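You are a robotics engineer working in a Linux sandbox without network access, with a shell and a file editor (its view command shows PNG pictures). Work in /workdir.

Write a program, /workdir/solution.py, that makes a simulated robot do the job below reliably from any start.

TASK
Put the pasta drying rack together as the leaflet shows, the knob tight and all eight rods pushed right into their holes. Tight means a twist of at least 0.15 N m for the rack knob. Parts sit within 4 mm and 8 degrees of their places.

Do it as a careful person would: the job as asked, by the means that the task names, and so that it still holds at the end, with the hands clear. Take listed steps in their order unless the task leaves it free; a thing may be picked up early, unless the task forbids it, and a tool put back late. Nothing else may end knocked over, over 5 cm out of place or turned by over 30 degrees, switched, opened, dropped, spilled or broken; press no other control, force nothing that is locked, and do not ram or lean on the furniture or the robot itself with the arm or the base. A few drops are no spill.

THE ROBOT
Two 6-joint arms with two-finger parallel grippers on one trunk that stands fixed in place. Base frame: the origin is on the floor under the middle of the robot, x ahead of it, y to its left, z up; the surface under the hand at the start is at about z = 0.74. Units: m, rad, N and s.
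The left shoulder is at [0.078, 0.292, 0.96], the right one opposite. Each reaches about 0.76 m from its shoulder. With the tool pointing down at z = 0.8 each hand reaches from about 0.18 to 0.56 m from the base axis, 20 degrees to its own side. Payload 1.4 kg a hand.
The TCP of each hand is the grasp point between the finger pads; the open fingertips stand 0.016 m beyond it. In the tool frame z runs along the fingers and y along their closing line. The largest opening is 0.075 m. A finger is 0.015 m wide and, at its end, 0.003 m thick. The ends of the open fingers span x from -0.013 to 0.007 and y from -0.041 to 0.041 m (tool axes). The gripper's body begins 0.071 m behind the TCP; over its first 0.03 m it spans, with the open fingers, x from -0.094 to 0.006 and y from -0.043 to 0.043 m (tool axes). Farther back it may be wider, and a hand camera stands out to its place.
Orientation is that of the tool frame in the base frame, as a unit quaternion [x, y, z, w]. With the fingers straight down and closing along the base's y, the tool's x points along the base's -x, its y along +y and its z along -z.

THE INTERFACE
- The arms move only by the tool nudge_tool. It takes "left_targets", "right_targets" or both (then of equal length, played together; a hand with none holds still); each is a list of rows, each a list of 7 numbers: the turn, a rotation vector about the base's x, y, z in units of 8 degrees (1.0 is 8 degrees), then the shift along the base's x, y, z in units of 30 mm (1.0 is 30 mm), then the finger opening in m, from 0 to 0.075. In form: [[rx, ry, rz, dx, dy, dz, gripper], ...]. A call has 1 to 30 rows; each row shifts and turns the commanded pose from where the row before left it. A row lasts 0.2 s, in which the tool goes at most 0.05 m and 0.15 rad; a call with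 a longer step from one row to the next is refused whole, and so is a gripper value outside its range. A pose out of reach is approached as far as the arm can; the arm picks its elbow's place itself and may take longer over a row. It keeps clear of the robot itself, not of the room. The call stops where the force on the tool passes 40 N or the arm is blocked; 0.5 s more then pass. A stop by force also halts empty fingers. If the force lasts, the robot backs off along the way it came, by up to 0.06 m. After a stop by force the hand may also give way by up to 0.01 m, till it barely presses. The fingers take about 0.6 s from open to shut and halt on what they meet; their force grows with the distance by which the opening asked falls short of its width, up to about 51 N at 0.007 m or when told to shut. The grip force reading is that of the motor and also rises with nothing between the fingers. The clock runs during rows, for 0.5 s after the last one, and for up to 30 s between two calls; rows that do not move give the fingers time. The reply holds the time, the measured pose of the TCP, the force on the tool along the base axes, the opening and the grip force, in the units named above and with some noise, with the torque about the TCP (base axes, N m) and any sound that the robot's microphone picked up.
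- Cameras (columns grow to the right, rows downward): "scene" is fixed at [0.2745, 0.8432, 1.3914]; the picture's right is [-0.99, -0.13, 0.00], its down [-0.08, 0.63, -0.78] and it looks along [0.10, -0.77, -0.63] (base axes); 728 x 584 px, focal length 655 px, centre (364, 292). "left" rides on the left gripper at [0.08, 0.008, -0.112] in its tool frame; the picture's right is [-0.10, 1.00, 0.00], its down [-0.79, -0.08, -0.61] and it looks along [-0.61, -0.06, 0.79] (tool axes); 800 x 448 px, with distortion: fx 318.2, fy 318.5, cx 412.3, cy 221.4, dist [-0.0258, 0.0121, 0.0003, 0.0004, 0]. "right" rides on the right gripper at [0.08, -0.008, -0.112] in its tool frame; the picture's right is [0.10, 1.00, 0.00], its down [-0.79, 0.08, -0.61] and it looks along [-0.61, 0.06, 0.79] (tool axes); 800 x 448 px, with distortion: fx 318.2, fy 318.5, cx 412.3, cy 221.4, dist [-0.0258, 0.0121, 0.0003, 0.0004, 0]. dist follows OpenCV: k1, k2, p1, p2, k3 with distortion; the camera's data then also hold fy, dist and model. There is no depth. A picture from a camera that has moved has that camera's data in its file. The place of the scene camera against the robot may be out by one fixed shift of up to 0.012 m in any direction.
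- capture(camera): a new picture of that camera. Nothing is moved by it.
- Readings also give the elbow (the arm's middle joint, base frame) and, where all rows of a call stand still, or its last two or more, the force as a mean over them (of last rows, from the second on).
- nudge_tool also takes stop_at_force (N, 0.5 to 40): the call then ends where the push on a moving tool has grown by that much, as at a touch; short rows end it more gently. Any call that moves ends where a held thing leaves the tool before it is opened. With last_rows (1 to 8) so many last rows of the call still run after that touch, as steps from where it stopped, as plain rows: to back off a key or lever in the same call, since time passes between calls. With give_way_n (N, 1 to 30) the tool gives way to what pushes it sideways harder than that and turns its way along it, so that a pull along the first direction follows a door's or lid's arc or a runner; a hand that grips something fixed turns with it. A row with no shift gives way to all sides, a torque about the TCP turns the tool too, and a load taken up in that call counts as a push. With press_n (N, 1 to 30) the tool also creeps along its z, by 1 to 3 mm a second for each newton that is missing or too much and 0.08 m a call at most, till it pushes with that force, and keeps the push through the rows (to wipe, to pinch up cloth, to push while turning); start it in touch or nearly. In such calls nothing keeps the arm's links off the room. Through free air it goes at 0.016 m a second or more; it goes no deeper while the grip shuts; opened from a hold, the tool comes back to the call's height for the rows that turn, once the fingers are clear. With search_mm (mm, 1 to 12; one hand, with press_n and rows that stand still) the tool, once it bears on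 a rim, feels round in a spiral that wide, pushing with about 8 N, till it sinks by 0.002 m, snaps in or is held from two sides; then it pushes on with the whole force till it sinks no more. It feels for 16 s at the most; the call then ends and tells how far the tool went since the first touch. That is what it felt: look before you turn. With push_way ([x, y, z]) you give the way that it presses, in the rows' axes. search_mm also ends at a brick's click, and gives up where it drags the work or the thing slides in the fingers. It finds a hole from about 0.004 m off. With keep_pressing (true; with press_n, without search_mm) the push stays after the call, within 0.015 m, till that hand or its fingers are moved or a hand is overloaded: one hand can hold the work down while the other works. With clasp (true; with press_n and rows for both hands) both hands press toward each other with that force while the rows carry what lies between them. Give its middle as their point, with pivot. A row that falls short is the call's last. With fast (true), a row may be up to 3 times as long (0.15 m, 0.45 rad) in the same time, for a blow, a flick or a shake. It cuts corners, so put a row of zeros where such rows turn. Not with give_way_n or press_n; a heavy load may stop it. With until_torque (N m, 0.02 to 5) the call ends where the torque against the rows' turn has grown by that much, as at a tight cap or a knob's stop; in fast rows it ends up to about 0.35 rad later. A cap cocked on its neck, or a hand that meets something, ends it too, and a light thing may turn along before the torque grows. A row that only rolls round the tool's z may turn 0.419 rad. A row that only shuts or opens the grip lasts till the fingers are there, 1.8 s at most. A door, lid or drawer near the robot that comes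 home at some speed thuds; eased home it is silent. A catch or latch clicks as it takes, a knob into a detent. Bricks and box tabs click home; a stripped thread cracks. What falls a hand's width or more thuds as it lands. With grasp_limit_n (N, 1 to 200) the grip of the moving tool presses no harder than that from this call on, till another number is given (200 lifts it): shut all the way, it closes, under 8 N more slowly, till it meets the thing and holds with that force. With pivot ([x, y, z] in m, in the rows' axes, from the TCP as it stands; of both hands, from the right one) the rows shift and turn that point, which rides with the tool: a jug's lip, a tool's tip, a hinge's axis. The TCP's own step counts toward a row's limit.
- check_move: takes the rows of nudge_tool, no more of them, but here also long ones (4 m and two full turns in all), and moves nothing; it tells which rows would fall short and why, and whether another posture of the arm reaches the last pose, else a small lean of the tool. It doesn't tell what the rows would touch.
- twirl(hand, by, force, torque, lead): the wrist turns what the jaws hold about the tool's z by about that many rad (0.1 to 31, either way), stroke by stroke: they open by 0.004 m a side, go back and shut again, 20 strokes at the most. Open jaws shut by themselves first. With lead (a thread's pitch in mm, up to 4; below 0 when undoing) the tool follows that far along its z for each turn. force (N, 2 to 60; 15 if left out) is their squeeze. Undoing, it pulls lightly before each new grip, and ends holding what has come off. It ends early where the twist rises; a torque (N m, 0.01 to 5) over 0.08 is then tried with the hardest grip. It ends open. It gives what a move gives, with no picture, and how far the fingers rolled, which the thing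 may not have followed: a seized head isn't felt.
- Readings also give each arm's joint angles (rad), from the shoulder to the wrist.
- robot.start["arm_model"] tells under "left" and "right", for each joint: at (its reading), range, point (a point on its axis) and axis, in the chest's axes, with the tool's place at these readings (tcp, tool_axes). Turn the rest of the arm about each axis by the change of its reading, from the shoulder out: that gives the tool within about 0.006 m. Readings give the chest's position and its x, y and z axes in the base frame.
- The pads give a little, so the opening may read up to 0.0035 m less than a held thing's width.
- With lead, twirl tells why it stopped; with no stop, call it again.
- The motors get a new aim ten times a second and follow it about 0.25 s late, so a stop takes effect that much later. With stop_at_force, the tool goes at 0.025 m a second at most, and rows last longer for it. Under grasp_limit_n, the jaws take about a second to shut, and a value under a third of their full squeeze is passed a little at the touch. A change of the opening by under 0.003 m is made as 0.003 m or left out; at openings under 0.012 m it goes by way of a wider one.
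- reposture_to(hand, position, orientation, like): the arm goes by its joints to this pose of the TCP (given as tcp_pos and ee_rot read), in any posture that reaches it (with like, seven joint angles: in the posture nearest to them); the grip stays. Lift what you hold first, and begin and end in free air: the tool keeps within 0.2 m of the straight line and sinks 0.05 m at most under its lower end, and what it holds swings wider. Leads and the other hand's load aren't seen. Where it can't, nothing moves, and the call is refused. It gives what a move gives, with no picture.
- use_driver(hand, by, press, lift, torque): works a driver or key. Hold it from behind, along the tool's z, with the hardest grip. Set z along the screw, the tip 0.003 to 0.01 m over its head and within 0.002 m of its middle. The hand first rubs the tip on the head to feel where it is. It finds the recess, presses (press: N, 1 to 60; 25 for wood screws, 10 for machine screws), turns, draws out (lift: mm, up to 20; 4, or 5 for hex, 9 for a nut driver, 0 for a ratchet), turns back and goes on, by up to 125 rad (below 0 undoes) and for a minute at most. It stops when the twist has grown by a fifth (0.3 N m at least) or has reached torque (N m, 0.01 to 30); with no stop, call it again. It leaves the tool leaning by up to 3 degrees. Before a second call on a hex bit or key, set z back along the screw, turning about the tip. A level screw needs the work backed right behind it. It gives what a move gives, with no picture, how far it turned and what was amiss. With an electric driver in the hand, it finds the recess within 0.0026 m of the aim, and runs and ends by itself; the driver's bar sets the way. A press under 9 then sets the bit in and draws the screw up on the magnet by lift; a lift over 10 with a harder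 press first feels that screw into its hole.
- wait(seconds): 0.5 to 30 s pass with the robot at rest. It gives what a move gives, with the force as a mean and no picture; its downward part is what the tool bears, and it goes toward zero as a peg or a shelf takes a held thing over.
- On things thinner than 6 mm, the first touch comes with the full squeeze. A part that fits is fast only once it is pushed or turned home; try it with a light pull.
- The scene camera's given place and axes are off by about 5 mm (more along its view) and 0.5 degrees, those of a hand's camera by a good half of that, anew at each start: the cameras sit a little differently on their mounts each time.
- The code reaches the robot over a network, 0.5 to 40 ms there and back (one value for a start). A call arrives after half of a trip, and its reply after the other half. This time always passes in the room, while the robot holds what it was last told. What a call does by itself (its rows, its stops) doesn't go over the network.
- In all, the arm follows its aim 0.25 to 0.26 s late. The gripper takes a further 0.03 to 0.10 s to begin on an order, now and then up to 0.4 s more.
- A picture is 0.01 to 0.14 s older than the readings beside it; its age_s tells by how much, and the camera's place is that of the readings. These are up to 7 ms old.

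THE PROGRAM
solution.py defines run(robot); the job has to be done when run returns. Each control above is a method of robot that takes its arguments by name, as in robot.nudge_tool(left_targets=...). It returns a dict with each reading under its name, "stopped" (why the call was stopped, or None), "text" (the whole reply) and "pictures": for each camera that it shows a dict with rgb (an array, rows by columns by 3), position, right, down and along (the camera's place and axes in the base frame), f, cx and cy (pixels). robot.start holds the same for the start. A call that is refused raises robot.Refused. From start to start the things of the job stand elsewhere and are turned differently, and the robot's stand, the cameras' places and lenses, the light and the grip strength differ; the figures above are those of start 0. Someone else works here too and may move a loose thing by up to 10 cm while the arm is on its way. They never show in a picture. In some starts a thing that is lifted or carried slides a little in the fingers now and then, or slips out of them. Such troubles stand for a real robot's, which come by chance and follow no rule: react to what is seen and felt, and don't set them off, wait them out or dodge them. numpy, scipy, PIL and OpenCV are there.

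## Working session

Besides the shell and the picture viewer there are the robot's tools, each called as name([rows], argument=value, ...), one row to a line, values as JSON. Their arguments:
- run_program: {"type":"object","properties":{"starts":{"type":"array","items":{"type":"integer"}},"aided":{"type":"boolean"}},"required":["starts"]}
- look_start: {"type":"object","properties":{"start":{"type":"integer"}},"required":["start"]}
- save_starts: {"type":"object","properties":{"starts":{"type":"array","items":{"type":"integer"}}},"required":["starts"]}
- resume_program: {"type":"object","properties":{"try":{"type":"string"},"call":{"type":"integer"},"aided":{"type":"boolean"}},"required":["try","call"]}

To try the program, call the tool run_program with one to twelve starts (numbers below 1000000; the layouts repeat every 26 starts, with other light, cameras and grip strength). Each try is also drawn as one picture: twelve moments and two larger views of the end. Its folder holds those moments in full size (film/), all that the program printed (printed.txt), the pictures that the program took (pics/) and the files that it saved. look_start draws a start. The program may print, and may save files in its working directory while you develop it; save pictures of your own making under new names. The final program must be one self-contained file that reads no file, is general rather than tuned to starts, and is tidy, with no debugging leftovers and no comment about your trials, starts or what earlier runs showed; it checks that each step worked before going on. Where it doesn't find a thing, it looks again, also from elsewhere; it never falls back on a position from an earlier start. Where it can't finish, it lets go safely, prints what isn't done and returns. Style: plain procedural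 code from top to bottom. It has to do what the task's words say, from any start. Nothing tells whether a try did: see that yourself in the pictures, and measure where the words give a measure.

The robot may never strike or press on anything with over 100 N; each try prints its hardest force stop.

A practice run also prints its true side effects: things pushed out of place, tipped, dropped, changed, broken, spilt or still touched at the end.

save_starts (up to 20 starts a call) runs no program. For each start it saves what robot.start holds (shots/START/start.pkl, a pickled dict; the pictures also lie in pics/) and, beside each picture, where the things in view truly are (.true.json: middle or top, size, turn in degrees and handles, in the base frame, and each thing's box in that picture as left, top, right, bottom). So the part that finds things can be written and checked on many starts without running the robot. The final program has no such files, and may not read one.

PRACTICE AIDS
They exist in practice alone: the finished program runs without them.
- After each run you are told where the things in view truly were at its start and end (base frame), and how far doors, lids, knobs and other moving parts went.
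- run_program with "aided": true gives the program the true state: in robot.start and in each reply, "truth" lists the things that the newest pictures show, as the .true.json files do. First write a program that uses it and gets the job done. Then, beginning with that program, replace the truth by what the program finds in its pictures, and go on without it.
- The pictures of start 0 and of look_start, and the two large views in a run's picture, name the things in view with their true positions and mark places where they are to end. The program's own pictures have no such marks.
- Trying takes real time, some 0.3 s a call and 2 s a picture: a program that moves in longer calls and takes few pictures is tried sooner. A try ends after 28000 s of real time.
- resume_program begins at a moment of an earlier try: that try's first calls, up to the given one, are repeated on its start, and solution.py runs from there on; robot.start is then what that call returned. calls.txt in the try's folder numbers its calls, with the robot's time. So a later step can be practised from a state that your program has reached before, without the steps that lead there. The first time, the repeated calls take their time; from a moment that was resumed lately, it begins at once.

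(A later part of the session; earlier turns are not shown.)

```bash
cd /workdir; cat src/finding.py src/motion.py
```

```text
# ---------------------------------------------------------------- finding things on the table

CELL = 0.002
FIELD_X, FIELD_Y = np.arange(0.16, 0.92, CELL), np.arange(-0.68, 0.68, CELL)
ON_TABLE = np.array([1, 1, 0, 0, 0, 1])
ROD_ON_REST, ROD_ROW = 0.019, (-0.0635, -0.0212, 0.0212, 0.0635)


def lying(name):
    """The ways in which a part lies about: height of its middle, its turn, half length and width, and yaw symmetry."""
    if name in (LOWER, UPPER):
        return [(0.014, np.eye(3), 0.118, 0.02, np.pi)]
    if name == POST:
        return [(0.013, ry(np.pi / 2), 0.128, 0.012, 2 * np.pi)]
    if name in (RED, GREEN):
        return [(0.012, np.eye(3), HUB_HALF, HUB_HALF, np.pi / 2)]
    if name == SPACER:
        return [(0.017, np.eye(3), 0.015, 0.015, np.pi / 2)]
    if name == KNOB:
        return [(0.016, np.eye(3), 0.015, 0.015, 0.0)]
    return [(ROD_ON_REST, ry(np.pi / 2), ROD_HALF, 0.005, np.pi)]


def top_view(pic, colour, height):
    """A colour map laid on a level plane; rows run along the base's x, columns along its y."""
    x, y = np.meshgrid(FIELD_X, FIELD_Y, indexing="ij")
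    P = apply(inv(camera_state(pic)[0]), np.dstack([x, y, np.full_like(x, TABLE + height)]))
    uv = project(pic, P)
    return lookup(pic["maps"][colour], uv) * in_frame(pic, P, uv, 1).astype(np.float32)


def likely_places(pic, name, way, count, row=(0.0,)):
    """The places (x, y, yaw) where a patch of the part's colour and size lies, or a row of such patches side by side."""
    height, _, length, width, period = way
    image = top_view(pic, SHAPES[name]["colour"], height)
    if name in (SPACER, KNOB):
        surround = 0.7 * image + 0.5 * (1 - top_view(pic, "table", height))
    else:
        surround = image
    cells = int((np.hypot(length, max(row)) + 0.035) / CELL)
    x, y = CELL * np.mgrid[-cells:cells + 1, -cells:cells + 1]
    yaws = np.arange(0, min(period, np.pi) - 0.01, min(0.26, 0.8 * width / length + 0.02)) if period else [0.0]
    scores = []
    for yaw in yaws:
        across = np.min([np.abs(y * np.cos(yaw) - x * np.sin(yaw) - offset) for offset in row], 0)
        beyond = np.maximum(np.abs(x * np.cos(yaw) + y * np.sin(yaw)) - length, across - width)
        inner, outer = (beyond < 0).astype(np.float32), ((beyond > 0.6 * width) & (beyond < 0.6 * width + 0.012)).astype(np.float32)
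        scores.append(cv2.filter2D(image, -1, inner / inner.sum()) - cv2.filter2D(surround, -1, outer / outer.sum()))
    best, turn_index = np.max(scores, 0), np.argmax(scores, 0)
    x, y = np.meshgrid(FIELD_X, FIELD_Y, indexing="ij")
    places = []
    while len(places) < count and best.max() > 0.2:
        i, j = np.unravel_index(best.argmax(), best.shape)
        yaw, dx, dy = yaws[turn_index[i, j]], x - FIELD_X[i], y - FIELD_Y[j]
        places.append((FIELD_X[i], FIELD_Y[j], yaw))
        best[(np.abs(dx * np.cos(yaw) + dy * np.sin(yaw)) < length + 0.02) & (np.abs(dy * np.cos(yaw) - dx * np.sin(yaw)) < width + 0.012)] = 0
    return places


def overlaps(name, T):
    """The known parts in whose room a part at T would lie."""
    balls = SHAPES[name]["balls"]
    centres = apply(T, balls[:, :3])
    return [other for other in THINGS if other in SHAPES and other != name
            and (box_distance(centres, part_boxes(other)) < 0.3 * balls[:, 3]).mean() > 0.15]


def try_place(pic, name, T, doubt):
    """Fits one part from a guess, the camera taken as it is believed; returns the agreement and the fitted pose."""
    P, before = WORLD["P"], THINGS.get(name)
    WORLD["P"] = np.zeros((SIZE, SIZE))
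    put(name, T, doubt)
    score = fit_picture(pic, [name])[0].get(name, 0.0)
    T = where(name)
    S = view_of(pic, [name]).get(name)
    whole = outline(SHAPES[name], apply(inv(T), camera_state(pic)[0][:3, 3]))[0]
    WORLD["P"] = P
    del THINGS[name]
    if before:
        THINGS[name] = before
    return (score * min(1.0, len(S["X"]) / len(whole) / 0.55) if S else 0.0), T


def try_lying(pic, name, way, x, y, yaw):
    """Fits a part that lies in the given way near a place; returns the agreement and the pose."""
    T = pose([x, y, TABLE + way[0]], rz(yaw) @ way[1])
    if overlaps(name, T):
        return 0.0, T
    score, T = try_place(pic, name, T, [0.006, 0.006, 0.001, 0.005, 0.005, 0.04 + 0.002 / way[2]])
    return score, pose([T[0, 3], T[1, 3], TABLE + way[0]], rz(yaw_of(T[:3, :3] @ way[1].T)) @ way[1])


def enter(name, T):
    put(name, T, [0.012, 0.012, 0.0005 if name in RODS else 1e-4, 0.001, 0.001, 0.0 if name == KNOB else 0.06])


def search(pic, names, need=0.72):
    """Looks in one picture for parts whose places are not known, and enters those that it finds."""
    tries = []
    for name in names:
        for way in lying(name):
            for x, y, yaw in likely_places(pic, name, way, 10 if name in RODS else 4):
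                for extra in {POST: (0, np.pi), SPACER: (0, np.pi / 6, np.pi / 3)}.get(name, (0,)):
                    tries.append((*try_lying(pic, name, way, x, y, yaw + extra), name))
    for score, T, name in sorted(tries, key=lambda t: -t[0]):
        if score >= need and name not in THINGS and not overlaps(name, T):
            enter(name, T)
            WORLD["scores"][name] = score


def search_rests(pic):
    """Looks for rests with their four rods, and enters those that it finds."""
    way = lying(RODS[0])[0]
    found = []
    for x, y, yaw in likely_places(pic, RODS[0], way, 4, ROD_ROW):
        rest = pose([x, y, TABLE + 0.008], rz(yaw))
        if all(np.linalg.norm(T[:2, 3] - [x, y]) > 0.12 for T in WORLD["rests"]):
            fits = [try_lying(pic, RODS[0], way, *apply(rest, [0, offset, 0])[:2], yaw) for offset in ROD_ROW]
            good = [(T, offset) for (score, T), offset in zip(fits, ROD_ROW) if score > 0.7]
            if len(good) == 4:
                R = rz(yaw + np.mean([wrap(np.arctan2(T[1, 2], T[0, 2]) - yaw, np.pi) for T, _ in good]))
                middle = np.mean([T[:3, 3] - offset * R[:, 1] for T, offset in good], 0)
                found.append((sum(score for score, _ in fits), pose([*middle[:2], TABLE], R)))
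    for _, rest in sorted(found, key=lambda f: -f[0]):
        if len(WORLD["rests"]) < 2 and all(np.linalg.norm(T[:2, 3] - rest[:2, 3]) > 0.12 for T in WORLD["rests"]):
            for rod, offset in zip(RODS[4 * len(WORLD["rests"]):], ROD_ROW):
                enter(rod, rest @ pose([0, offset, way[0]], way[1]))
            WORLD["rests"].append(rest)


def yaw_of(R):
    return np.arctan2(R[1, 0] - R[0, 1], R[0, 0] + R[1, 1])


def find_leaflet(pic):
    """The leaflet's card as a box: the leaning rectangle that best covers a patch of paper colour."""
    C = inv(camera_state(pic)[0])
    inner = [(0, y, z) for y in np.linspace(-0.205, 0.205, 9) for z in np.linspace(0.012, 0.29, 6)]
    outer = [(0, y, -0.015) for y in np.linspace(-0.2, 0.2, 15)] + [(0, y, z) for y in (-0.235, 0.235) for z in np.linspace(0.01, 0.15, 4)]
    places = np.array([(x, y, TABLE) for x in np.arange(0.5, 1.0, 0.01) for y in np.arange(-0.35, 0.35, 0.01)])
    best = (0.45, None)
    for yaw in np.radians(np.arange(-36, 37, 3)):
        R = rz(yaw) @ ry(np.pi / 6)
        P = apply(C, places[:, None] + np.array(inner + outer) @ R.T)
        uv = project(pic, P)
        seen = in_frame(pic, P, uv, 1)
        paper, table = lookup(pic["maps"]["white"], uv), lookup(pic["maps"]["table"], uv)
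        score = np.where(seen, paper - table, 0.3)[:, :len(inner)].mean(1) * np.where(seen, table, 0.3)[:, len(inner):].mean(1)
        if score.max() > best[0]:
            best = (score.max(), pose(places[score.argmax()] + R @ [0.05, 0, 0.15], R))
    return best


def part_boxes(name):
    T = where(name)
    return [(T @ pose(box[:3]), box[3:]) for box in SHAPES[name]["boxes"]]


def box_distance(points, boxes):
    """The signed distance from each point to the nearest of the boxes."""
    nearest = np.full(np.shape(points)[:-1], 1.0)
    for T, half in boxes:
        beyond = np.abs((points - T[:3, 3]) @ T[:3, :3]) - half
        nearest = np.minimum(nearest, np.linalg.norm(np.maximum(beyond, 0), axis=-1) + np.minimum(beyond.max(-1), 0))
    return nearest


# ---------------------------------------------------------------- moving soft, rubbing joints

FRICTION = np.array([4.0, 11.0, 7.5, 5.5, 6.0, 4.7]) * 1e-3
JOINT_STEP = np.array([0.12, 0.14, 0.16, 0.14, 0.15, 0.2])
LEVER = np.array([0.55, 0.6, 0.45, 0.3, 0.2, 0.15])
MASS = {LOWER: 0.14, UPPER: 0.14, POST: 0.08, RED: 0.05, GREEN: 0.05, SPACER: 0.015, KNOB: 0.015}
OPEN = 0.075


class Setback(Exception):
    """A step did not go as planned."""


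def read_joints(reply, hand):
    """The joint readings, sharpened with the more finely given place of the TCP."""
    q = np.delete(np.array(reply[hand + "_joint angles"], float), 2)
    J = jacobian(hand, q)[:3]
    return q + J.T @ np.linalg.solve(J @ J.T + 0.06 * np.eye(3), reply[hand + "_tcp_pos"] - forward(hand, q)[:3, 3])


def begin(robot):
    start = robot.start
    WORLD.update({"robot": robot, "P": np.zeros((SIZE, SIZE)), "table tint": {}, "scores": {}, "rests": [], "leaflet": None,
                  "chance": np.random.default_rng(1)})
    THINGS.clear()
    for hand in SIDE:
        q = read_joints(start, hand)
        ARMS[hand] = {"q": q, "aim": forward(hand, q), "errors": ARM_ERRORS.copy(), "way": np.zeros(6), "load": np.zeros(6),
                      "friction": FRICTION.copy(), "droop": np.zeros(6),
                      "lag doubt": np.diag(np.concatenate([0.25 * FRICTION, np.full(6, 0.002), np.full(6, 0.004)]) ** 2),
                      "width": start[hand + "_grip_width"], "opening": OPEN,
                      "mount": inv(forward(hand, q)) @ stated_pose(start["pictures"][hand])}
        WORLD["P"][SLOT[hand], SLOT[hand]] = arm_doubt(hand)
    put("scene", stated_pose(start["pictures"]["scene"]), [0.008] * 3 + [0.008] * 3)


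def ask(control, **arguments):
    """Calls one of the robot's controls and takes in the readings of its reply."""
    reply = getattr(WORLD["robot"], control)(**arguments)
    for hand in SIDE:
        note_joints(hand, read_joints(reply, hand))
        ARMS[hand]["width"] = reply[hand + "_grip_width"]
    return reply


def carried(hand):
    return [name for name in THINGS if carrier(name) == hand]


def load_torque(hand, q, push=np.zeros(3), point=np.zeros(3)):
    """The torque on the joints from what the hand carries, and from its push on the world at a point of the tool."""
    torque = -jacobian(hand, q, point)[:3].T @ push
    for name in carried(hand):
        if THINGS[name]["parent"] == hand:
            torque -= 9.81 * MASS.get(name, 0.007) * jacobian(hand, q, THINGS[name]["T"][:3, 3])[2]
    return torque


def play(aims, **options):
    """Sends each hand's commanded poses, a row each; returns the last reply."""
    count = max(len(poses) for poses in aims.values())
    rows = {}
    for hand, poses in aims.items():
        poses = [ARMS[hand]["aim"]] + poses + poses[-1:] * (count - len(poses))
        rows[hand] = [np.roll(step_between(A, B), 3) / np.repeat([np.radians(8), 0.03], 3) for A, B in zip(poses, poses[1:])]
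    pieces = [int(max(max(np.linalg.norm(r[i][:3]) / 1.07, np.linalg.norm(r[i][3:]) / 1.66) for r in rows.values())) + 1 for i in range(count)]
    rows = {hand: [[*map(float, row / n), ARMS[hand]["opening"]] for row, n in zip(rows[hand], pieces) for _ in range(n)] for hand in rows}
    for first in range(0, sum(pieces), 30):
        reply = ask("nudge_tool", **{hand + "_targets": rows[hand][first:first + 30] for hand in rows}, **options)
        if "out of reach" in reply["text"]:
            reply["stopped"] = reply["stopped"] or "an arm fell short"
        if reply["stopped"]:
            for hand in aims:
                lose_aim(hand)
            return reply
    for hand in aims:
        ARMS[hand]["aim"] = aims[hand][-1]
    return reply


def lose_aim(hand):
    """After the robot has set the commanded pose by itself, it is taken to lie where the tool is."""
    ARMS[hand]["aim"] = forward(hand, ARMS[hand]["q"])
    ARMS[hand]["lag doubt"][12:, 12:] += np.diag([0.015] * 3 + [0.03] * 3) ** 2


def joint_lag(hand):
    """How far each joint is commanded beyond where it is."""
    arm = ARMS[hand]
    return np.linalg.solve(jacobian(hand, true_joints(hand)), step_between(forward(hand, arm["q"]), arm["aim"]))


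def leading_aims(hand, Q):
    """Commanded poses that lead the wanted joint angles by droop, load and friction; also how each joint is last pulled."""
    arm, last = ARMS[hand], true_joints(hand)
    pull = np.clip((joint_lag(hand) - arm["droop"] + load_torque(hand, last) / STIFFNESS) / arm["friction"], -1, 1)
    aims = []
    for q, reading in zip(Q, readings_for(hand, Q)):
        pull = np.clip(pull + (q - last) / 0.001, -1, 1)
        lead = arm["droop"] + arm["friction"] * pull - load_torque(hand, q) / STIFFNESS
        aims.append(displaced(forward(hand, reading), jacobian(hand, q) @ lead))
        last = q
    return aims, pull


def learn_lag(hand, pull, steps):
    """Refines the joints' friction and droop, and the commanded pose itself, from where a move through free air has ended."""
    arm = ARMS[hand]
    way, P = np.abs(steps).sum(0), arm["lag doubt"]
    keep = np.repeat([1, np.exp(-way.sum()), 1], 6)
    fresh = np.concatenate([0.1 * FRICTION * min(way.sum(), 1), np.sqrt(1 - keep[6:12] ** 2) * [2, 3, 4, 4, 2, 2] * 1e-3, np.full(6, 1e-4)])
    P = P * np.outer(keep, keep) + np.diag(fresh ** 2)
    guess = keep * np.concatenate([arm["friction"], arm["droop"], np.zeros(6)])
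    used = (np.abs(pull) == 1) & (way > 0.0015)
    H = np.hstack([np.diag(pull), np.eye(6), np.linalg.inv(jacobian(hand, true_joints(hand)))])[used]
    noise = 0.0013 + 0.04 * np.abs(steps[-2:]).max()
    gain = np.linalg.solve(H @ P @ H.T + noise ** 2 * np.eye(len(H)), H @ P).T
    guess = guess + gain @ ((joint_lag(hand) + arm["load"] / STIFFNESS)[used] - H @ guess)
    arm.update({"friction": np.clip(guess[:6], 0.4 * FRICTION, 2.2 * FRICTION), "droop": guess[6:12],
                "aim": displaced(arm["aim"], -guess[12:]), "lag doubt": P - gain @ H @ P})


def follow(paths, free=True):
    """Leads each hand along rows of joint angles."""
    starts = {hand: true_joints(hand) for hand in paths}
    led = {hand: leading_aims(hand, Q) for hand, Q in paths.items()}
    reply = play({hand: aims for hand, (aims, _) in led.items()})
    for hand, Q in paths.items():
        ARMS[hand]["load"] = load_torque(hand, ARMS[hand]["q"])
        if free and not reply["stopped"]:
            learn_lag(hand, led[hand][1], np.diff([starts[hand], *Q], axis=0))
    if reply["stopped"]:
        raise Setback("a move was stopped: %s" % reply["stopped"])
    return reply


def timed(hand, Q, pace=1.0):
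    """Rows along a line of joint angles that start and end gently, and over which the joints' errors change slowly."""
    poses = [forward(hand, q) for q in Q]
    steps = np.array([step_between(A, B) for A, B in zip(poses, poses[1:])])
    effort = np.max([np.linalg.norm(steps[:, :3], axis=1) / 0.04, np.linalg.norm(steps[:, 3:], axis=1) / 0.125,
                     np.abs(np.diff(Q, axis=0) / JOINT_STEP).max(1)], 0) / pace
    effort = np.maximum(effort, np.abs(np.diff(Q - readings_for(hand, Q), axis=0)).max(1) / 0.014) + 1e-6
    along = np.concatenate([[0], np.cumsum(effort)])
    count = int(np.ceil(along[-1] + 1.4))
    steps = np.minimum(1, np.minimum(0.45 * np.arange(1, count + 1), 0.28 * np.arange(count, 0, -1)))
    return np.column_stack([np.interp(np.cumsum(steps) / steps.sum() * along[-1], along, column) for column in np.transpose(Q)])


def between(A, B, count):
    """Poses on the straight way from A to B, with both ends."""
    return [displaced(A, f * step_between(A, B)) for f in np.linspace(0, 1, count + 1)]


def reached(hand, poses):
    """The joint angles for a list of tool poses."""
    solved = [joints_for(hand, T) for T in poses]
    if min(room for _, room in solved) < 0.012:
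        raise Setback("a pose lies out of the %s arm's reach" % hand)
    return [q for q, _ in solved]


def straight_rows(hand, T, pace):
    A = tool_pose(hand)
    count = int(np.linalg.norm(step_between(A, T) / np.repeat([0.012, 0.08], 3))) + 1
    return timed(hand, [true_joints(hand)] + reached(hand, between(A, T, count)[1:]), pace)


def go_straight(hand, T, pace=0.5, free=True):
    return follow({hand: straight_rows(hand, T, pace)}, free)


def fine_step(hand, T, point, weights):
    """The joint step that best brings the tool to T, seeing that every joint that moves lands a little off.

    The point is in the tool frame; the weights turn its miss, and that of the tool's turn, into shares of what is allowed."""
    miss = weights @ step_between(tool_pose(hand) @ pose(point), T @ pose(point))
    J = weights @ jacobian(hand, true_joints(hand), point)
    best = (miss @ miss, np.zeros(6))
    for used in list(product((False, True), repeat=6))[1:]:
        K, step = J[:, list(used)], np.zeros(6)
        step[list(used)] = np.linalg.solve(K.T @ K + 50 * np.eye(K.shape[1]), K.T @ miss)
        cost = np.sum((J @ step - miss) ** 2) + 0.0012 ** 2 * np.sum(K ** 2)
        if cost < best[0] and np.abs(step[list(used)]).min() > 0.002:
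            best = (cost, step)
    return np.linalg.norm(miss), best[1]


def allowing(across, along, angle, way=UP):
    """Weights for a miss across and along a way, and for a miss in the turn."""
    return block_diag((np.eye(3) - np.outer(way, way)) / across + np.outer(way, way) / along, np.eye(3) / angle)


def settle(aims, tries=4):
    """Corrects each hand until it is at its aim (pose, point, weights); returns the worst miss as a share of what is allowed."""
    for attempt in range(tries + 1):
        steps = {hand: fine_step(hand, *aim) for hand, aim in aims.items()}
        paths = {hand: timed(hand, true_joints(hand) + [0 * step, step], 0.5) if miss > 12 else [true_joints(hand) + step]
                 for hand, (miss, step) in steps.items() if miss > 1 and step.any()}
        if not paths or attempt == tries:
            return max(miss for miss, _ in steps.values())
        follow(paths)


def grip(hand, opening, **options):
    """Opens or shuts the fingers where they are."""
    ARMS[hand]["opening"] = float(np.clip(opening, 0, OPEN))
    return play({hand: [ARMS[hand]["aim"]]}, **options)


# ---------------------------------------------------------------- keeping clear of things

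HAND_BALLS = FINGER_BALLS + len(PALM)


def rest_boxes(rest):
    return [(rest @ pose([0, 0, 0.003]), np.array([0.06, 0.09, 0.003]))] + [
        (rest @ pose([x, 0, 0.01]), np.array([0.005, 0.09, 0.01])) for x in (-0.046, 0.046)]


def fixture_boxes():
    leaflet = [] if WORLD["leaflet"] is None else [(WORLD["leaflet"], np.array([0.055, 0.23, 0.16]))]
    return leaflet + [box for rest in WORLD["rests"] for box in rest_boxes(rest)]


def surroundings(hand, skip=(), other=()):
    """What an arm has to keep clear of: boxes, and the balls of the other arm, as it is and at further rows of joint angles.

    With other False, that arm is left out."""
    boxes = [box for name in THINGS if name in SHAPES and name not in skip and (carrier(name) or "") != hand for box in part_boxes(name)]
    if other is False:
        return boxes + fixture_boxes(), np.zeros((0, 3)), np.zeros(0)
    centres, radii = arm_balls(OTHER[hand], [true_joints(OTHER[hand])] + list(other), ARMS[OTHER[hand]]["width"])
    return boxes + fixture_boxes(), centres.reshape(-1, 3), np.tile(radii, len(centres))


def balls_of(name, T):
    return np.column_stack([apply(T, SHAPES[name]["balls"][:, :3]), SHAPES[name]["balls"][:, 3]])


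def load_balls(hand):
    return np.vstack([np.zeros((0, 4))] + [balls_of(name, inv(tool_pose(hand)) @ where(name)) for name in carried(hand)])


def gaps(hand, Q, width, around, extra=np.zeros((0, 4))):
    """For each row of joint angles, the least gap between the arm with its load and all around it.

    The arm's bulk has to keep farther off than the fingers, and the other arm farther still."""
    boxes, others, other_radii = around
    centres, radii = arm_balls(hand, np.asarray(Q), width, extra)
    radii = radii + np.where((np.arange(len(radii)) >= FINGER_BALLS) & (radii > 0.0185), 0.005, 0)
    low, high = centres.min((0, 1)) - 0.1, centres.max((0, 1)) + 0.1
    near = [(T, half) for T, half in boxes if np.linalg.norm(T[:3, 3] - np.clip(T[:3, 3], low, high)) < np.linalg.norm(half)]
    gap = np.minimum(box_distance(centres, near), centres[..., 2] - TABLE) - radii
    front = HAND_BALLS + len(extra) + 3
    gap = np.minimum(gap.min(1), (box_distance(centres[:, :front], TRUNK_BOXES) - radii[:front]).min(1))
    if len(others):
        apart = cdist(centres.reshape(-1, 3), others) - other_radii
        gap = np.minimum(gap, (apart.min(1).reshape(len(centres), -1) - radii).min(1) - 0.012)
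    return gap


def joint_line(vias):
    pieces = [np.linspace(a, b, int(np.abs(b - a) @ LEVER / 0.03) + 2)[1:] for a, b in zip(vias, vias[1:])]
    return np.vstack([vias[0]] + pieces)


def route(hand, goal, around=None, margin=0.03):
    """A line of joint angles from where the arm is to the goal that keeps clear of everything."""
    start, chance = true_joints(hand), WORLD["chance"]
    around, extra = around or surroundings(hand), load_balls(hand)
    width = max(ARMS[hand]["width"], ARMS[hand]["opening"])
    ends = gaps(hand, [start, goal], width, around, extra)
    low, high = np.minimum(LOW + [0.2, 0.2, 1.2, 0.2, 0.2, 0.2], np.minimum(start, goal)), np.maximum(HIGH - 0.2, np.maximum(start, goal))

    def shortfall(vias):
        Q = joint_line([start] + vias + [goal])
        tools = np.array([forward(hand, q)[:3, 3] for q in Q])
        need = np.minimum(*[end - 0.002 + 0.25 * np.linalg.norm(tools - tools[i], axis=1) for i, end in ((0, ends[0]), (-1, ends[1]))])
        lack = np.minimum(need, margin) - gaps(hand, Q, width, around, extra)
        return 60 * max(lack.max(), 0) + 0.1 * np.abs(np.diff(Q, axis=0)).max(1).sum(), lack.max(), vias

    def raised(q, up, back):
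        T = forward(hand, q)
        T = shifted(T, up * UP - back * unit((T[:3, 3] - arm_base(hand)) * [1, 1, 0]))
        return np.clip(solve_arm(hand, T)[0], low, high)

    best = shortfall([])
    for attempt in range(260):
        if best[1] <= 0 and (not best[2] or attempt >= 10) or best[1] < 0.3 * margin and attempt >= 100:
            break
        if attempt < 10 or attempt % 3 == 0 or not best[2]:
            up, back = chance.uniform(0, 0.04 + 0.03 * min(attempt, 8), 2), chance.uniform(-0.02, 0.03 * min(attempt, 8), 2)
            f = chance.uniform(0, 0.4)
            vias = [raised(start + f * (goal - start), up[0], back[0]), raised(goal + f * (start - goal), up[1], back[1])]
        else:
            vias = [np.clip(q + chance.normal(0, chance.choice([0.06, 0.15, 0.4]), 6) * chance.integers(0, 2, 6), low, high) for q in best[2]]
        best = min(best, shortfall(vias), key=lambda b: b[0])
    if best[1] > 0.7 * margin:
        raise Setback("the %s arm finds no clear way" % hand)
    return joint_line([start] + best[2] + [goal])


def travel(hand, T, around=None):
    return follow({hand: timed(hand, route(hand, reached(hand, [T])[0], around))})
```

```bash
cd /workdir; cat src/looking.py src/handling.py src/dev.py
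```

```text
# ---------------------------------------------------------------- looking

OVERVIEWS = [(0.30, 0.23, 1.0, -8, 4), (0.40, 0.24, 0.98, -45, 12), (0.36, 0.30, 0.96, 22, 6), (0.44, 0.14, 0.99, -25, 22),
             (0.29, 0.15, 0.95, -55, -4), (0.33, 0.40, 0.96, -15, -2)]


def picture(camera):
    return develop(WORLD["robot"].capture(camera=camera)["pictures"][camera], camera)


def known():
    return [name for name in SHAPES if name in THINGS]


def missing():
    return [name for name in SHAPES if name not in THINGS]


def overview_pose(hand, index):
    x, y, z, heading, lean = OVERVIEWS[index % len(OVERVIEWS)]
    return pose([x, y * SIDE[hand], z], tool_axes(np.radians(heading) * SIDE[hand], np.radians(lean)))


def search_missing(pic):
    """Enters the parts that are not known yet and that this picture shows."""
    before = known()
    search(pic, [name for name in missing() if name not in RODS])
    if len(WORLD["rests"]) < 2:
        search_rests(pic)
    else:
        for rod in [name for name in missing() if name in RODS]:
            search(pic, [rod], 0.8)
    if len(known()) > len(before):
        measure(pic, [name for name in known() if name not in before])


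def tell_bars_apart(pic):
    """From straight above the two bars look alike; a slanting view shows which has its notch upward."""
    if LOWER in THINGS and UPPER in THINGS:
        places, poses = {name: THINGS.pop(name) for name in (LOWER, UPPER)}, {}
        for name, other in ((LOWER, UPPER), (UPPER, LOWER)):
            scores = [try_place(pic, bar, places[name]["T"], [0.002, 0.002, 0.001, 0.005, 0.005, 0.01])[0] for bar in (name, other)]
            WORLD["bars as believed"] += (scores[0] - scores[1]) * (max(scores) > 0.7)
            poses[other] = places[name]["T"]
        THINGS.update(places)
        if WORLD["bars as believed"] < 0:
            WORLD["bars as believed"] *= -1
            for name, T in poses.items():
                enter(name, T)


def survey():
    """Finds all parts, and learns how the arms and cameras truly stand."""
    WORLD["bars as believed"] = 0.0
    pic = develop(WORLD["robot"].start["pictures"]["scene"], "scene")
    leaflets = [find_leaflet(pic)]
    WORLD["leaflet"] = leaflets[0][1]
    search_missing(pic)
    for index in range(len(OVERVIEWS)):
        for hand in SIDE:
            if index > 2:
                travel(OTHER[hand], overview_pose(OTHER[hand], 0))
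            travel(hand, overview_pose(hand, index))
            pic = picture(hand)
            aim_camera(pic, known())
            scores = measure(pic, known())
            if sum(score > 0.75 for score in scores.values()) >= 2:
                search_missing(pic)
                tell_bars_apart(pic)
        pic = picture("scene")
        measure(pic, known())
        search_missing(pic)
        if index < 2:
            leaflets.append(find_leaflet(pic))
            WORLD["leaflet"] = max(leaflets, key=lambda found: found[0])[1]
        if index >= 1 and not missing():
            break
    corners = [apply(T, np.array(list(product((-1, 1), repeat=3))) * half)[:, :2]
               for T, half in [box for name in known() for box in part_boxes(name)] + fixture_boxes()]
    WORLD["table"] = ConvexHull(np.vstack(corners)).equations


def look(camera, names, others=3):
    """Measures the named things in a new picture, with a few near them that steady the camera's pose."""
    pic = picture(camera)
    eye = camera_state(pic)[0][:3, 3]
    rest = sorted(view_of(pic, [name for name in known() if name not in names]), key=lambda name: np.linalg.norm(where(name)[:3, 3] - eye))
    scores = measure(pic, list(names) + rest[:others])
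    return pic, {name: scores.get(name, 0.0) for name in names}


def viewing_pose(hand, point, heading, lean, distance, angle):
    """The tool's pose from which its camera sees a point at a distance, so many degrees off the fingers' direction."""
    R = tool_axes(heading, np.radians(lean))
    sight = np.array([-np.sin(np.radians(angle)), 0, np.cos(np.radians(angle))])
    return pose(point - R @ (ARMS[hand]["mount"][:3, 3] + distance * sight), R)


def seen_from(hand, q, names, point):
    """How much of the named things' edges near a point the hand's camera would see from these joint angles."""
    now, ARMS[hand]["q"] = ARMS[hand]["q"], readings_for(hand, [q])[0]
    views = view_of(dict(WORLD["robot"].start["pictures"][hand], camera=hand), names)
    ARMS[hand]["q"] = now
    return [views[name]["weight"] @ np.exp(-np.linalg.norm(apply(where(name), views[name]["X"]) - point, axis=1) / 0.08)
            if name in views else 0.0 for name in names]


def watch(hand, names, point, tilts=(25, 40, 55), coming=(), avoid=None):
    """Takes a hand to where its camera has a good view of the named things near a point.

    The other arm may yet go to the joint angles in coming; avoid is the place of a view that has been had."""
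    towards = np.arctan2(*(point - arm_base(hand))[1::-1])
    around = surroundings(hand, other=coming)
    options = []
    for swing, lean, distance in product((0, 25, -25, 50, -50, 75, -75), tilts, (0.2, 0.24, 0.3, 0.38)):
        T = viewing_pose(hand, point, towards + np.radians(swing), lean, distance, 17)
        q, room = joints_for(hand, T)
        if room > 0.08:
            eye = apply(T, ARMS[hand]["mount"][:3, 3])
            repeat = 0.0 if avoid is None else 1.5 * abs(unit(eye - point) @ unit(avoid - point))
            options.append((4 * distance + repeat + 0.25 * np.abs(q - ARMS[hand]["q"]).max(), T, q))
    options = [o for o, gap in zip(options, gaps(hand, [o[2] for o in options], OPEN, around)) if gap > 0.02] if options else []
    options = [(cost - np.log(np.add(seen_from(hand, q, names, point), 1)).sum(), T) for cost, T, q in sorted(options, key=lambda o: o[0])[:25]]
    if not options:
        raise Setback("the %s hand finds no place to look from" % hand)
    travel(hand, min(options, key=lambda o: o[0])[1])


# ---------------------------------------------------------------- taking hold of parts

WIDTH = {LOWER: 0.04, UPPER: 0.04, POST: 0.026, RED: 0.0586, GREEN: 0.0586, SPACER: 0.028, KNOB: 0.031, **dict.fromkeys(RODS, 0.01)}
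SEAT = {UPPER: (LOWER, pose(R=rz(np.pi / 2))), POST: (UPPER, pose([0, 0, 0.014 - POST_SHOULDER])),
        RED: (POST, pose([0, 0, POST_COLLAR + 0.012])), SPACER: (POST, pose([0, 0, POST_COLLAR + 0.041])),
        GREEN: (POST, pose([0, 0, POST_COLLAR + 0.07], rz(np.pi / 4))), KNOB: (POST, pose([0, 0, POST_COLLAR + 0.098]))}
STROKE = {UPPER: 0.014, POST: 0.0277, RED: 0.0933, SPACER: 0.0693, GREEN: 0.0353, KNOB: 0.0113}


def symmetries(name):
    count = {LOWER: 2, UPPER: 2, KNOB: 18}.get(name, 4)
    return [pose(R=rz(2 * np.pi * k / count)) for k in range(count)]


def backed(T, distance):
    return shifted(T, -distance * T[:3, 2])


@lru_cache(maxsize=None)
def grasps(name):
    """The tool's poses in a part's frame at which the part can be taken off the table, each with a cost."""
    if name in (LOWER, UPPER):
        spots, leans, best = [(-0.042, 0), (0.042, 0), (-0.065, 1)], range(-14, 57, 7), 21
    elif name == POST:
        spots, leans, best = [(-0.03, 0.4), (-0.012, 0.1), (0.005, 0), (0.022, 0.1)], range(-30, 41, 5), -10
    else:
        spots, leans, best = [(0, 0), (-0.015 if name in (RED, GREEN) else -0.006, 0.7)], range(-8, 61, 4), 44
    height, R = lying(name)[-1][:2]
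    found = []
    for (x, cost), lean in product(spots, np.radians(leans)):
        rise = max(0.016 * np.cos(lean) + 0.006 * abs(np.sin(lean)) + 0.0035 - height, 0.003 * (name == KNOB))
        found.append((pose(R=R.T) @ pose([x, 0, rise], tool_axes(0, lean)), cost + ((np.degrees(lean) - best) / 30) ** 2))
    return found


def approach_opening(name):
    return min(OPEN, WIDTH[name] + 0.02)


def picking_line(T):
    return [T, backed(T, 0.025), backed(T, 0.055), shifted(T, 0.035 * UP)]


def placing_line(T, stroke):
    return [T, backed(T, 0.025), backed(T, 0.05), shifted(T, 0.5 * stroke * UP), shifted(T, (stroke + 0.018) * UP)]


def reach_cost(hand, line):
    """A cost for how near to its limits a line of poses takes the arm, and the joint angles; None if out of reach."""
    Q, least = [], 1.0
    for T in line:
        q, room = joints_for(hand, T)
        if room < 0.04:
            return None
        Q.append(q)
        least = min(least, room)
    return 0.006 / least ** 2 + 0.3 * (Q[0][4] - np.pi / 2) ** 2, Q


def gap_cost(gap):
    return np.inf if gap < 0.0015 else 300 * max(0.003 - gap, 0)


def holds_at(hand, name, poses, stroke=None, choices=None):
    """The ways to hold a part that lies at one of the poses, or to lower it there by a stroke: (cost, index of the grasp, pose).

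    Only the few best are given for each grasp."""
    around, found = None, []
    for index, (G, _) in enumerate(grasps(name)):
        if choices is None or index in choices:
            options = []
            for T in poses:
                if (T @ G)[2, 2] < 0.4:
                    reach = reach_cost(hand, picking_line(T @ G) if stroke is None else placing_line(T @ G, stroke))
                    options += [(*reach, T)] if reach else []
            for cost, Q, T in sorted(options, key=lambda o: o[0])[:3]:
                around = around or surroundings(hand, skip=[name], other=False)
                own = [(T @ pose(box[:3]), box[3:]) for box in SHAPES[name]["boxes"]]
                cost += gap_cost(gaps(hand, Q, approach_opening(name), (around[0] + own,) + around[1:]).min())
                if np.isfinite(cost):
                    found.append((cost, index, T))
    return found


def plan_transfer(name, goals, stroke, hands=tuple(SIDE)):
    """The best way to take a part from where it lies to one of the goals: hand, grasp, the part's turn onto itself, goal."""
    plans, options = [], grasps(name)
    for hand in hands:
        picks = holds_at(hand, name, [where(name) @ S for S in symmetries(name)])
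        places = holds_at(hand, name, goals, stroke, {index for _, index, _ in picks})
        for (cost, index, T), (more, same, goal) in product(picks, places):
            if index == same:
                swing = np.linalg.norm(turn_vector(goal[:3, :3] @ T[:3, :3].T))
                plans.append((cost + more + options[index][1] + 0.1 * swing, hand, options[index][0], inv(where(name)) @ T, goal))
    return min(plans, key=lambda plan: plan[0]) if plans else None


def inside_table(points):
    """How far points lie within the stretch of table on which things were found."""
    return -(points[..., :2] @ WORLD["table"][:, :2].T + WORLD["table"][:, 2]).max(-1)


def foot_boxes(site):
    return [(site @ pose(R=rz(a)), SHAPES[LOWER]["boxes"][0, 3:]) for a in (0, np.pi / 2)]


def free_places(name, count):
    """Poses in which a part could be put down clear of everything, each with a cost."""
    height, R, _, _, period = lying(name)[-1]
    boxes = surroundings(None, skip=[name], other=False)[0] + (foot_boxes(WORLD["site"]) if "site" in WORLD else [])
    chance, balls = WORLD["chance"], SHAPES[name]["balls"]
    spots = chance.uniform([0.24, -0.52, TABLE + height], [0.68, 0.52, TABLE + height], (8 * count, 3))
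    poses = [pose(spot, rz(chance.uniform(0, period)) @ R) for spot in spots[inside_table(spots) > 0.022]]
    gap = (box_distance(np.array([apply(T, balls[:, :3]) for T in poses]), boxes) - balls[:, 3]).min(1)
    far = [np.linalg.norm(T[:3, 3] - where(name)[:3, 3]) for T in poses]
    return sorted([(2 * d + 40 * max(0.04 - g, 0), T) for T, g, d in zip(poses, gap, far) if g > 0.018], key=lambda o: o[0])[:count]


def best_grasps(name, found, count):
    """Of the ways to hold a part, the cost of each of the few best grasps."""
    costs = {}
    for cost, index, _ in sorted(found, key=lambda o: o[0] + grasps(name)[o[1]][1]):
        if len(costs) < count:
            costs.setdefault(index, cost + grasps(name)[index][1])
    return costs


def plan_detour(name, goals, stroke):
    """A place on the table to which a part can be taken, and from which it can be taken on to one of the goals."""
    firsts = {hand: best_grasps(name, holds_at(hand, name, [where(name) @ S for S in symmetries(name)]), 8) for hand in SIDE}
    lasts = {hand: best_grasps(name, holds_at(hand, name, goals, stroke), 8) for hand in SIDE}
    best = (np.inf, None)
    for cost, T in free_places(name, 600):
        if cost < best[0] - 0.5:
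            poses = [T @ S for S in symmetries(name)]
            for grips, lowering in ((lasts, None), (firsts, 0.02)):
                if cost < best[0]:
                    cost += min([more + grips[hand][index] for hand in SIDE if grips[hand]
                                 for more, index, _ in holds_at(hand, name, poses, lowering, grips[hand])], default=np.inf)
            best = min(best, (cost, T), key=lambda b: b[0])
    return best[1]


def relabel(name, S):
    """Turns a part's frame by one of its symmetries."""
    A, P = adjoint(inv(S)), WORLD["P"]
    THINGS[name]["T"] = THINGS[name]["T"] @ S
    P[SLOT[name], :] = A @ P[SLOT[name], :]
    P[:, SLOT[name]] = P[:, SLOT[name]] @ A.T


def stand_back(hand):
    T = pose([0.3, 0.42 * SIDE[hand], 1.0], tool_axes(0.2 * SIDE[hand], 0.25))
    if np.linalg.norm(tool_pose(hand)[:3, 3] - T[:3, 3]) > 0.03:
        travel(hand, T)


def pick(hand, name, G):
    """Takes a part by the grasp G and lifts it a little."""
    ARMS[hand]["opening"] = OPEN
    travel(hand, backed(where(name) @ G, 0.055))
    if look(hand, [name])[1][name] < 0.62:
        raise Setback("the %s is not where it was" % name)
    T = where(name) @ G
    ARMS[hand]["opening"] = approach_opening(name)
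    go_straight(hand, backed(T, 0.02))
    go_straight(hand, T, 0.25)
    settle({hand: (T, np.zeros(3), allowing(0.0015, 0.0015, 0.02))}, 2)
    grip(hand, 0.0)
    if abs(ARMS[hand]["width"] - WIDTH[name] + 0.001) > 0.004:
        raise Setback("the fingers have missed the %s" % name)
    hand_over(name, hand)
    loosen(name, [0.001, 0.002, 0.001, 0.02, 0.02, 0.03], tool_pose(hand))
    go_straight(hand, shifted(tool_pose(hand), 0.035 * UP), 0.4)


def let_go(hand, name, parent=None):
    grip(hand, approach_opening(name))
    hand_over(name, parent)
    go_straight(hand, backed(tool_pose(hand), 0.05))


# ================================================================ development only
import pickle, time, os, sys, json
np.set_printoptions(precision=2, suppress=True, linewidth=200)
DEV = {"calls": 0, "t": 0.0, "pics": 0, "log": None, "t0": time.time()}
SHORT = {LOWER: "LO", UPPER: "UP", POST: "PO", RED: "RE", SPACER: "SP", GREEN: "GR", KNOB: "KN", **{r: "r%d" % (i + 1) for i, r in enumerate(RODS)}}


def log(*a):
    if DEV["log"] is None:
        DEV["log"] = open("log.txt", "w")
    print("[%d %.0fs|%.0f]" % (DEV["calls"], DEV["t"], time.time() - DEV["t0"]), *a, file=DEV["log"], flush=True)


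def show(T):
    return "%s %s" % ((T[:3, 3] * 1e3).round(1), np.degrees(turn_vector(T)).round(1))


class Counted:
    def __init__(self, robot):
        self.robot, self.start, self.Refused = robot, robot.start, robot.Refused

    def __getattr__(self, name):
        def call(**kw):
            reply = getattr(self.robot, name)(**kw)
            DEV["calls"] += 1
            DEV["t"] = reply.get("t", DEV["t"])
            DEV["reply"] = reply
            if "truth" in reply:
                DEV["truth"] = reply["truth"]
            if reply.get("stopped"):
                log("STOPPED", name, reply["stopped"])
            extra = [l for l in reply["text"].split("\n") if not l.startswith(("t:", "left_", "right_", "chest", "left joints", "right joints"))]
            if extra and name != "capture":
                log("TEXT", name, " | ".join(extra)[:400])
            return reply
        return call


def overlay(pic, names, tag):
    im = cv2.resize(pic["rgb"], None, fx=2, fy=2, interpolation=cv2.INTER_CUBIC)
    for S in view_of(pic, names).values():
        for u, v in S["uv"]:
            cv2.circle(im, (int(round((u * 2 + .5) * 4)), int(round((v * 2 + .5) * 4))), 4, (0, 255, 255), -1, cv2.LINE_AA, 2)
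    os.makedirs("ov", exist_ok=True)
    cv2.imwrite("ov/%03d_%s%s.jpg" % (DEV["calls"], pic["camera"], tag), im[..., ::-1], [cv2.IMWRITE_JPEG_QUALITY, 88])


def checkpoint(tag=""):
    os.makedirs("ck", exist_ok=True)
    start = {"pictures": {c: {k: (v if k != "rgb" else np.zeros(v.shape[:2] + (0,))) for k, v in p.items()} for c, p in WORLD["robot"].start["pictures"].items()}}
    pickle.dump((ARMS, THINGS, {k: v for k, v in WORLD.items() if k != "robot"}, start), open("ck/%03d%s.pkl" % (DEV["calls"], tag), "wb"))


def resume(robot, path):
    arms, things, world, start = pickle.load(open(path, "rb"))
    ARMS.update(arms); THINGS.clear(); THINGS.update(things); WORLD.update(world)
    WORLD["robot"] = robot
    robot.start = start
    DEV["calls"] = int(os.path.basename(path).split("_")[0].split(".")[0])


_measure = measure
def measure(pic, names, need=0.62):
    checkpoint("_m")
    before = {n: inv(camera_state(pic)[0]) @ where(n) for n in names}
    t0 = time.time()
    scores = _measure(pic, names, need)
    C = inv(camera_state(pic)[0])
    log("measure", pic["camera"], "%.1fs" % (time.time() - t0), " ".join("%s %.2f/%.1f" % (SHORT[n], s, 1e3 * np.linalg.norm((C @ where(n) - before[n])[:3, 3])) for n, s in scores.items()))
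    overlay(pic, known(), "")
    return scores


_settle = settle
def settle(aims, tries=4):
    n = DEV["calls"]
    first = [round(fine_step(h, *a)[0], 1) for h, a in aims.items()]
    miss = _settle(aims, tries)
    log("settle", list(aims), first, "-> %.1f in %d" % (miss, DEV["calls"] - n), *[((apply(a[0], a[1]) - apply(tool_pose(h), a[1])) * 1e3).round(1) for h, a in aims.items()])
    return miss


_route = route
def route(hand, goal, around=None, margin=0.03):
    t0 = time.time()
    Q = _route(hand, goal, around, margin)
    log("route", hand, "to", (forward(hand, goal)[:3, 3] * 1e3).round(), "%.1fs" % (time.time() - t0), len(Q), "gap %.0f" % (1e3 * gaps(hand, Q, ARMS[hand]["width"], around or surroundings(hand), load_balls(hand)).min()))
    return Q
```

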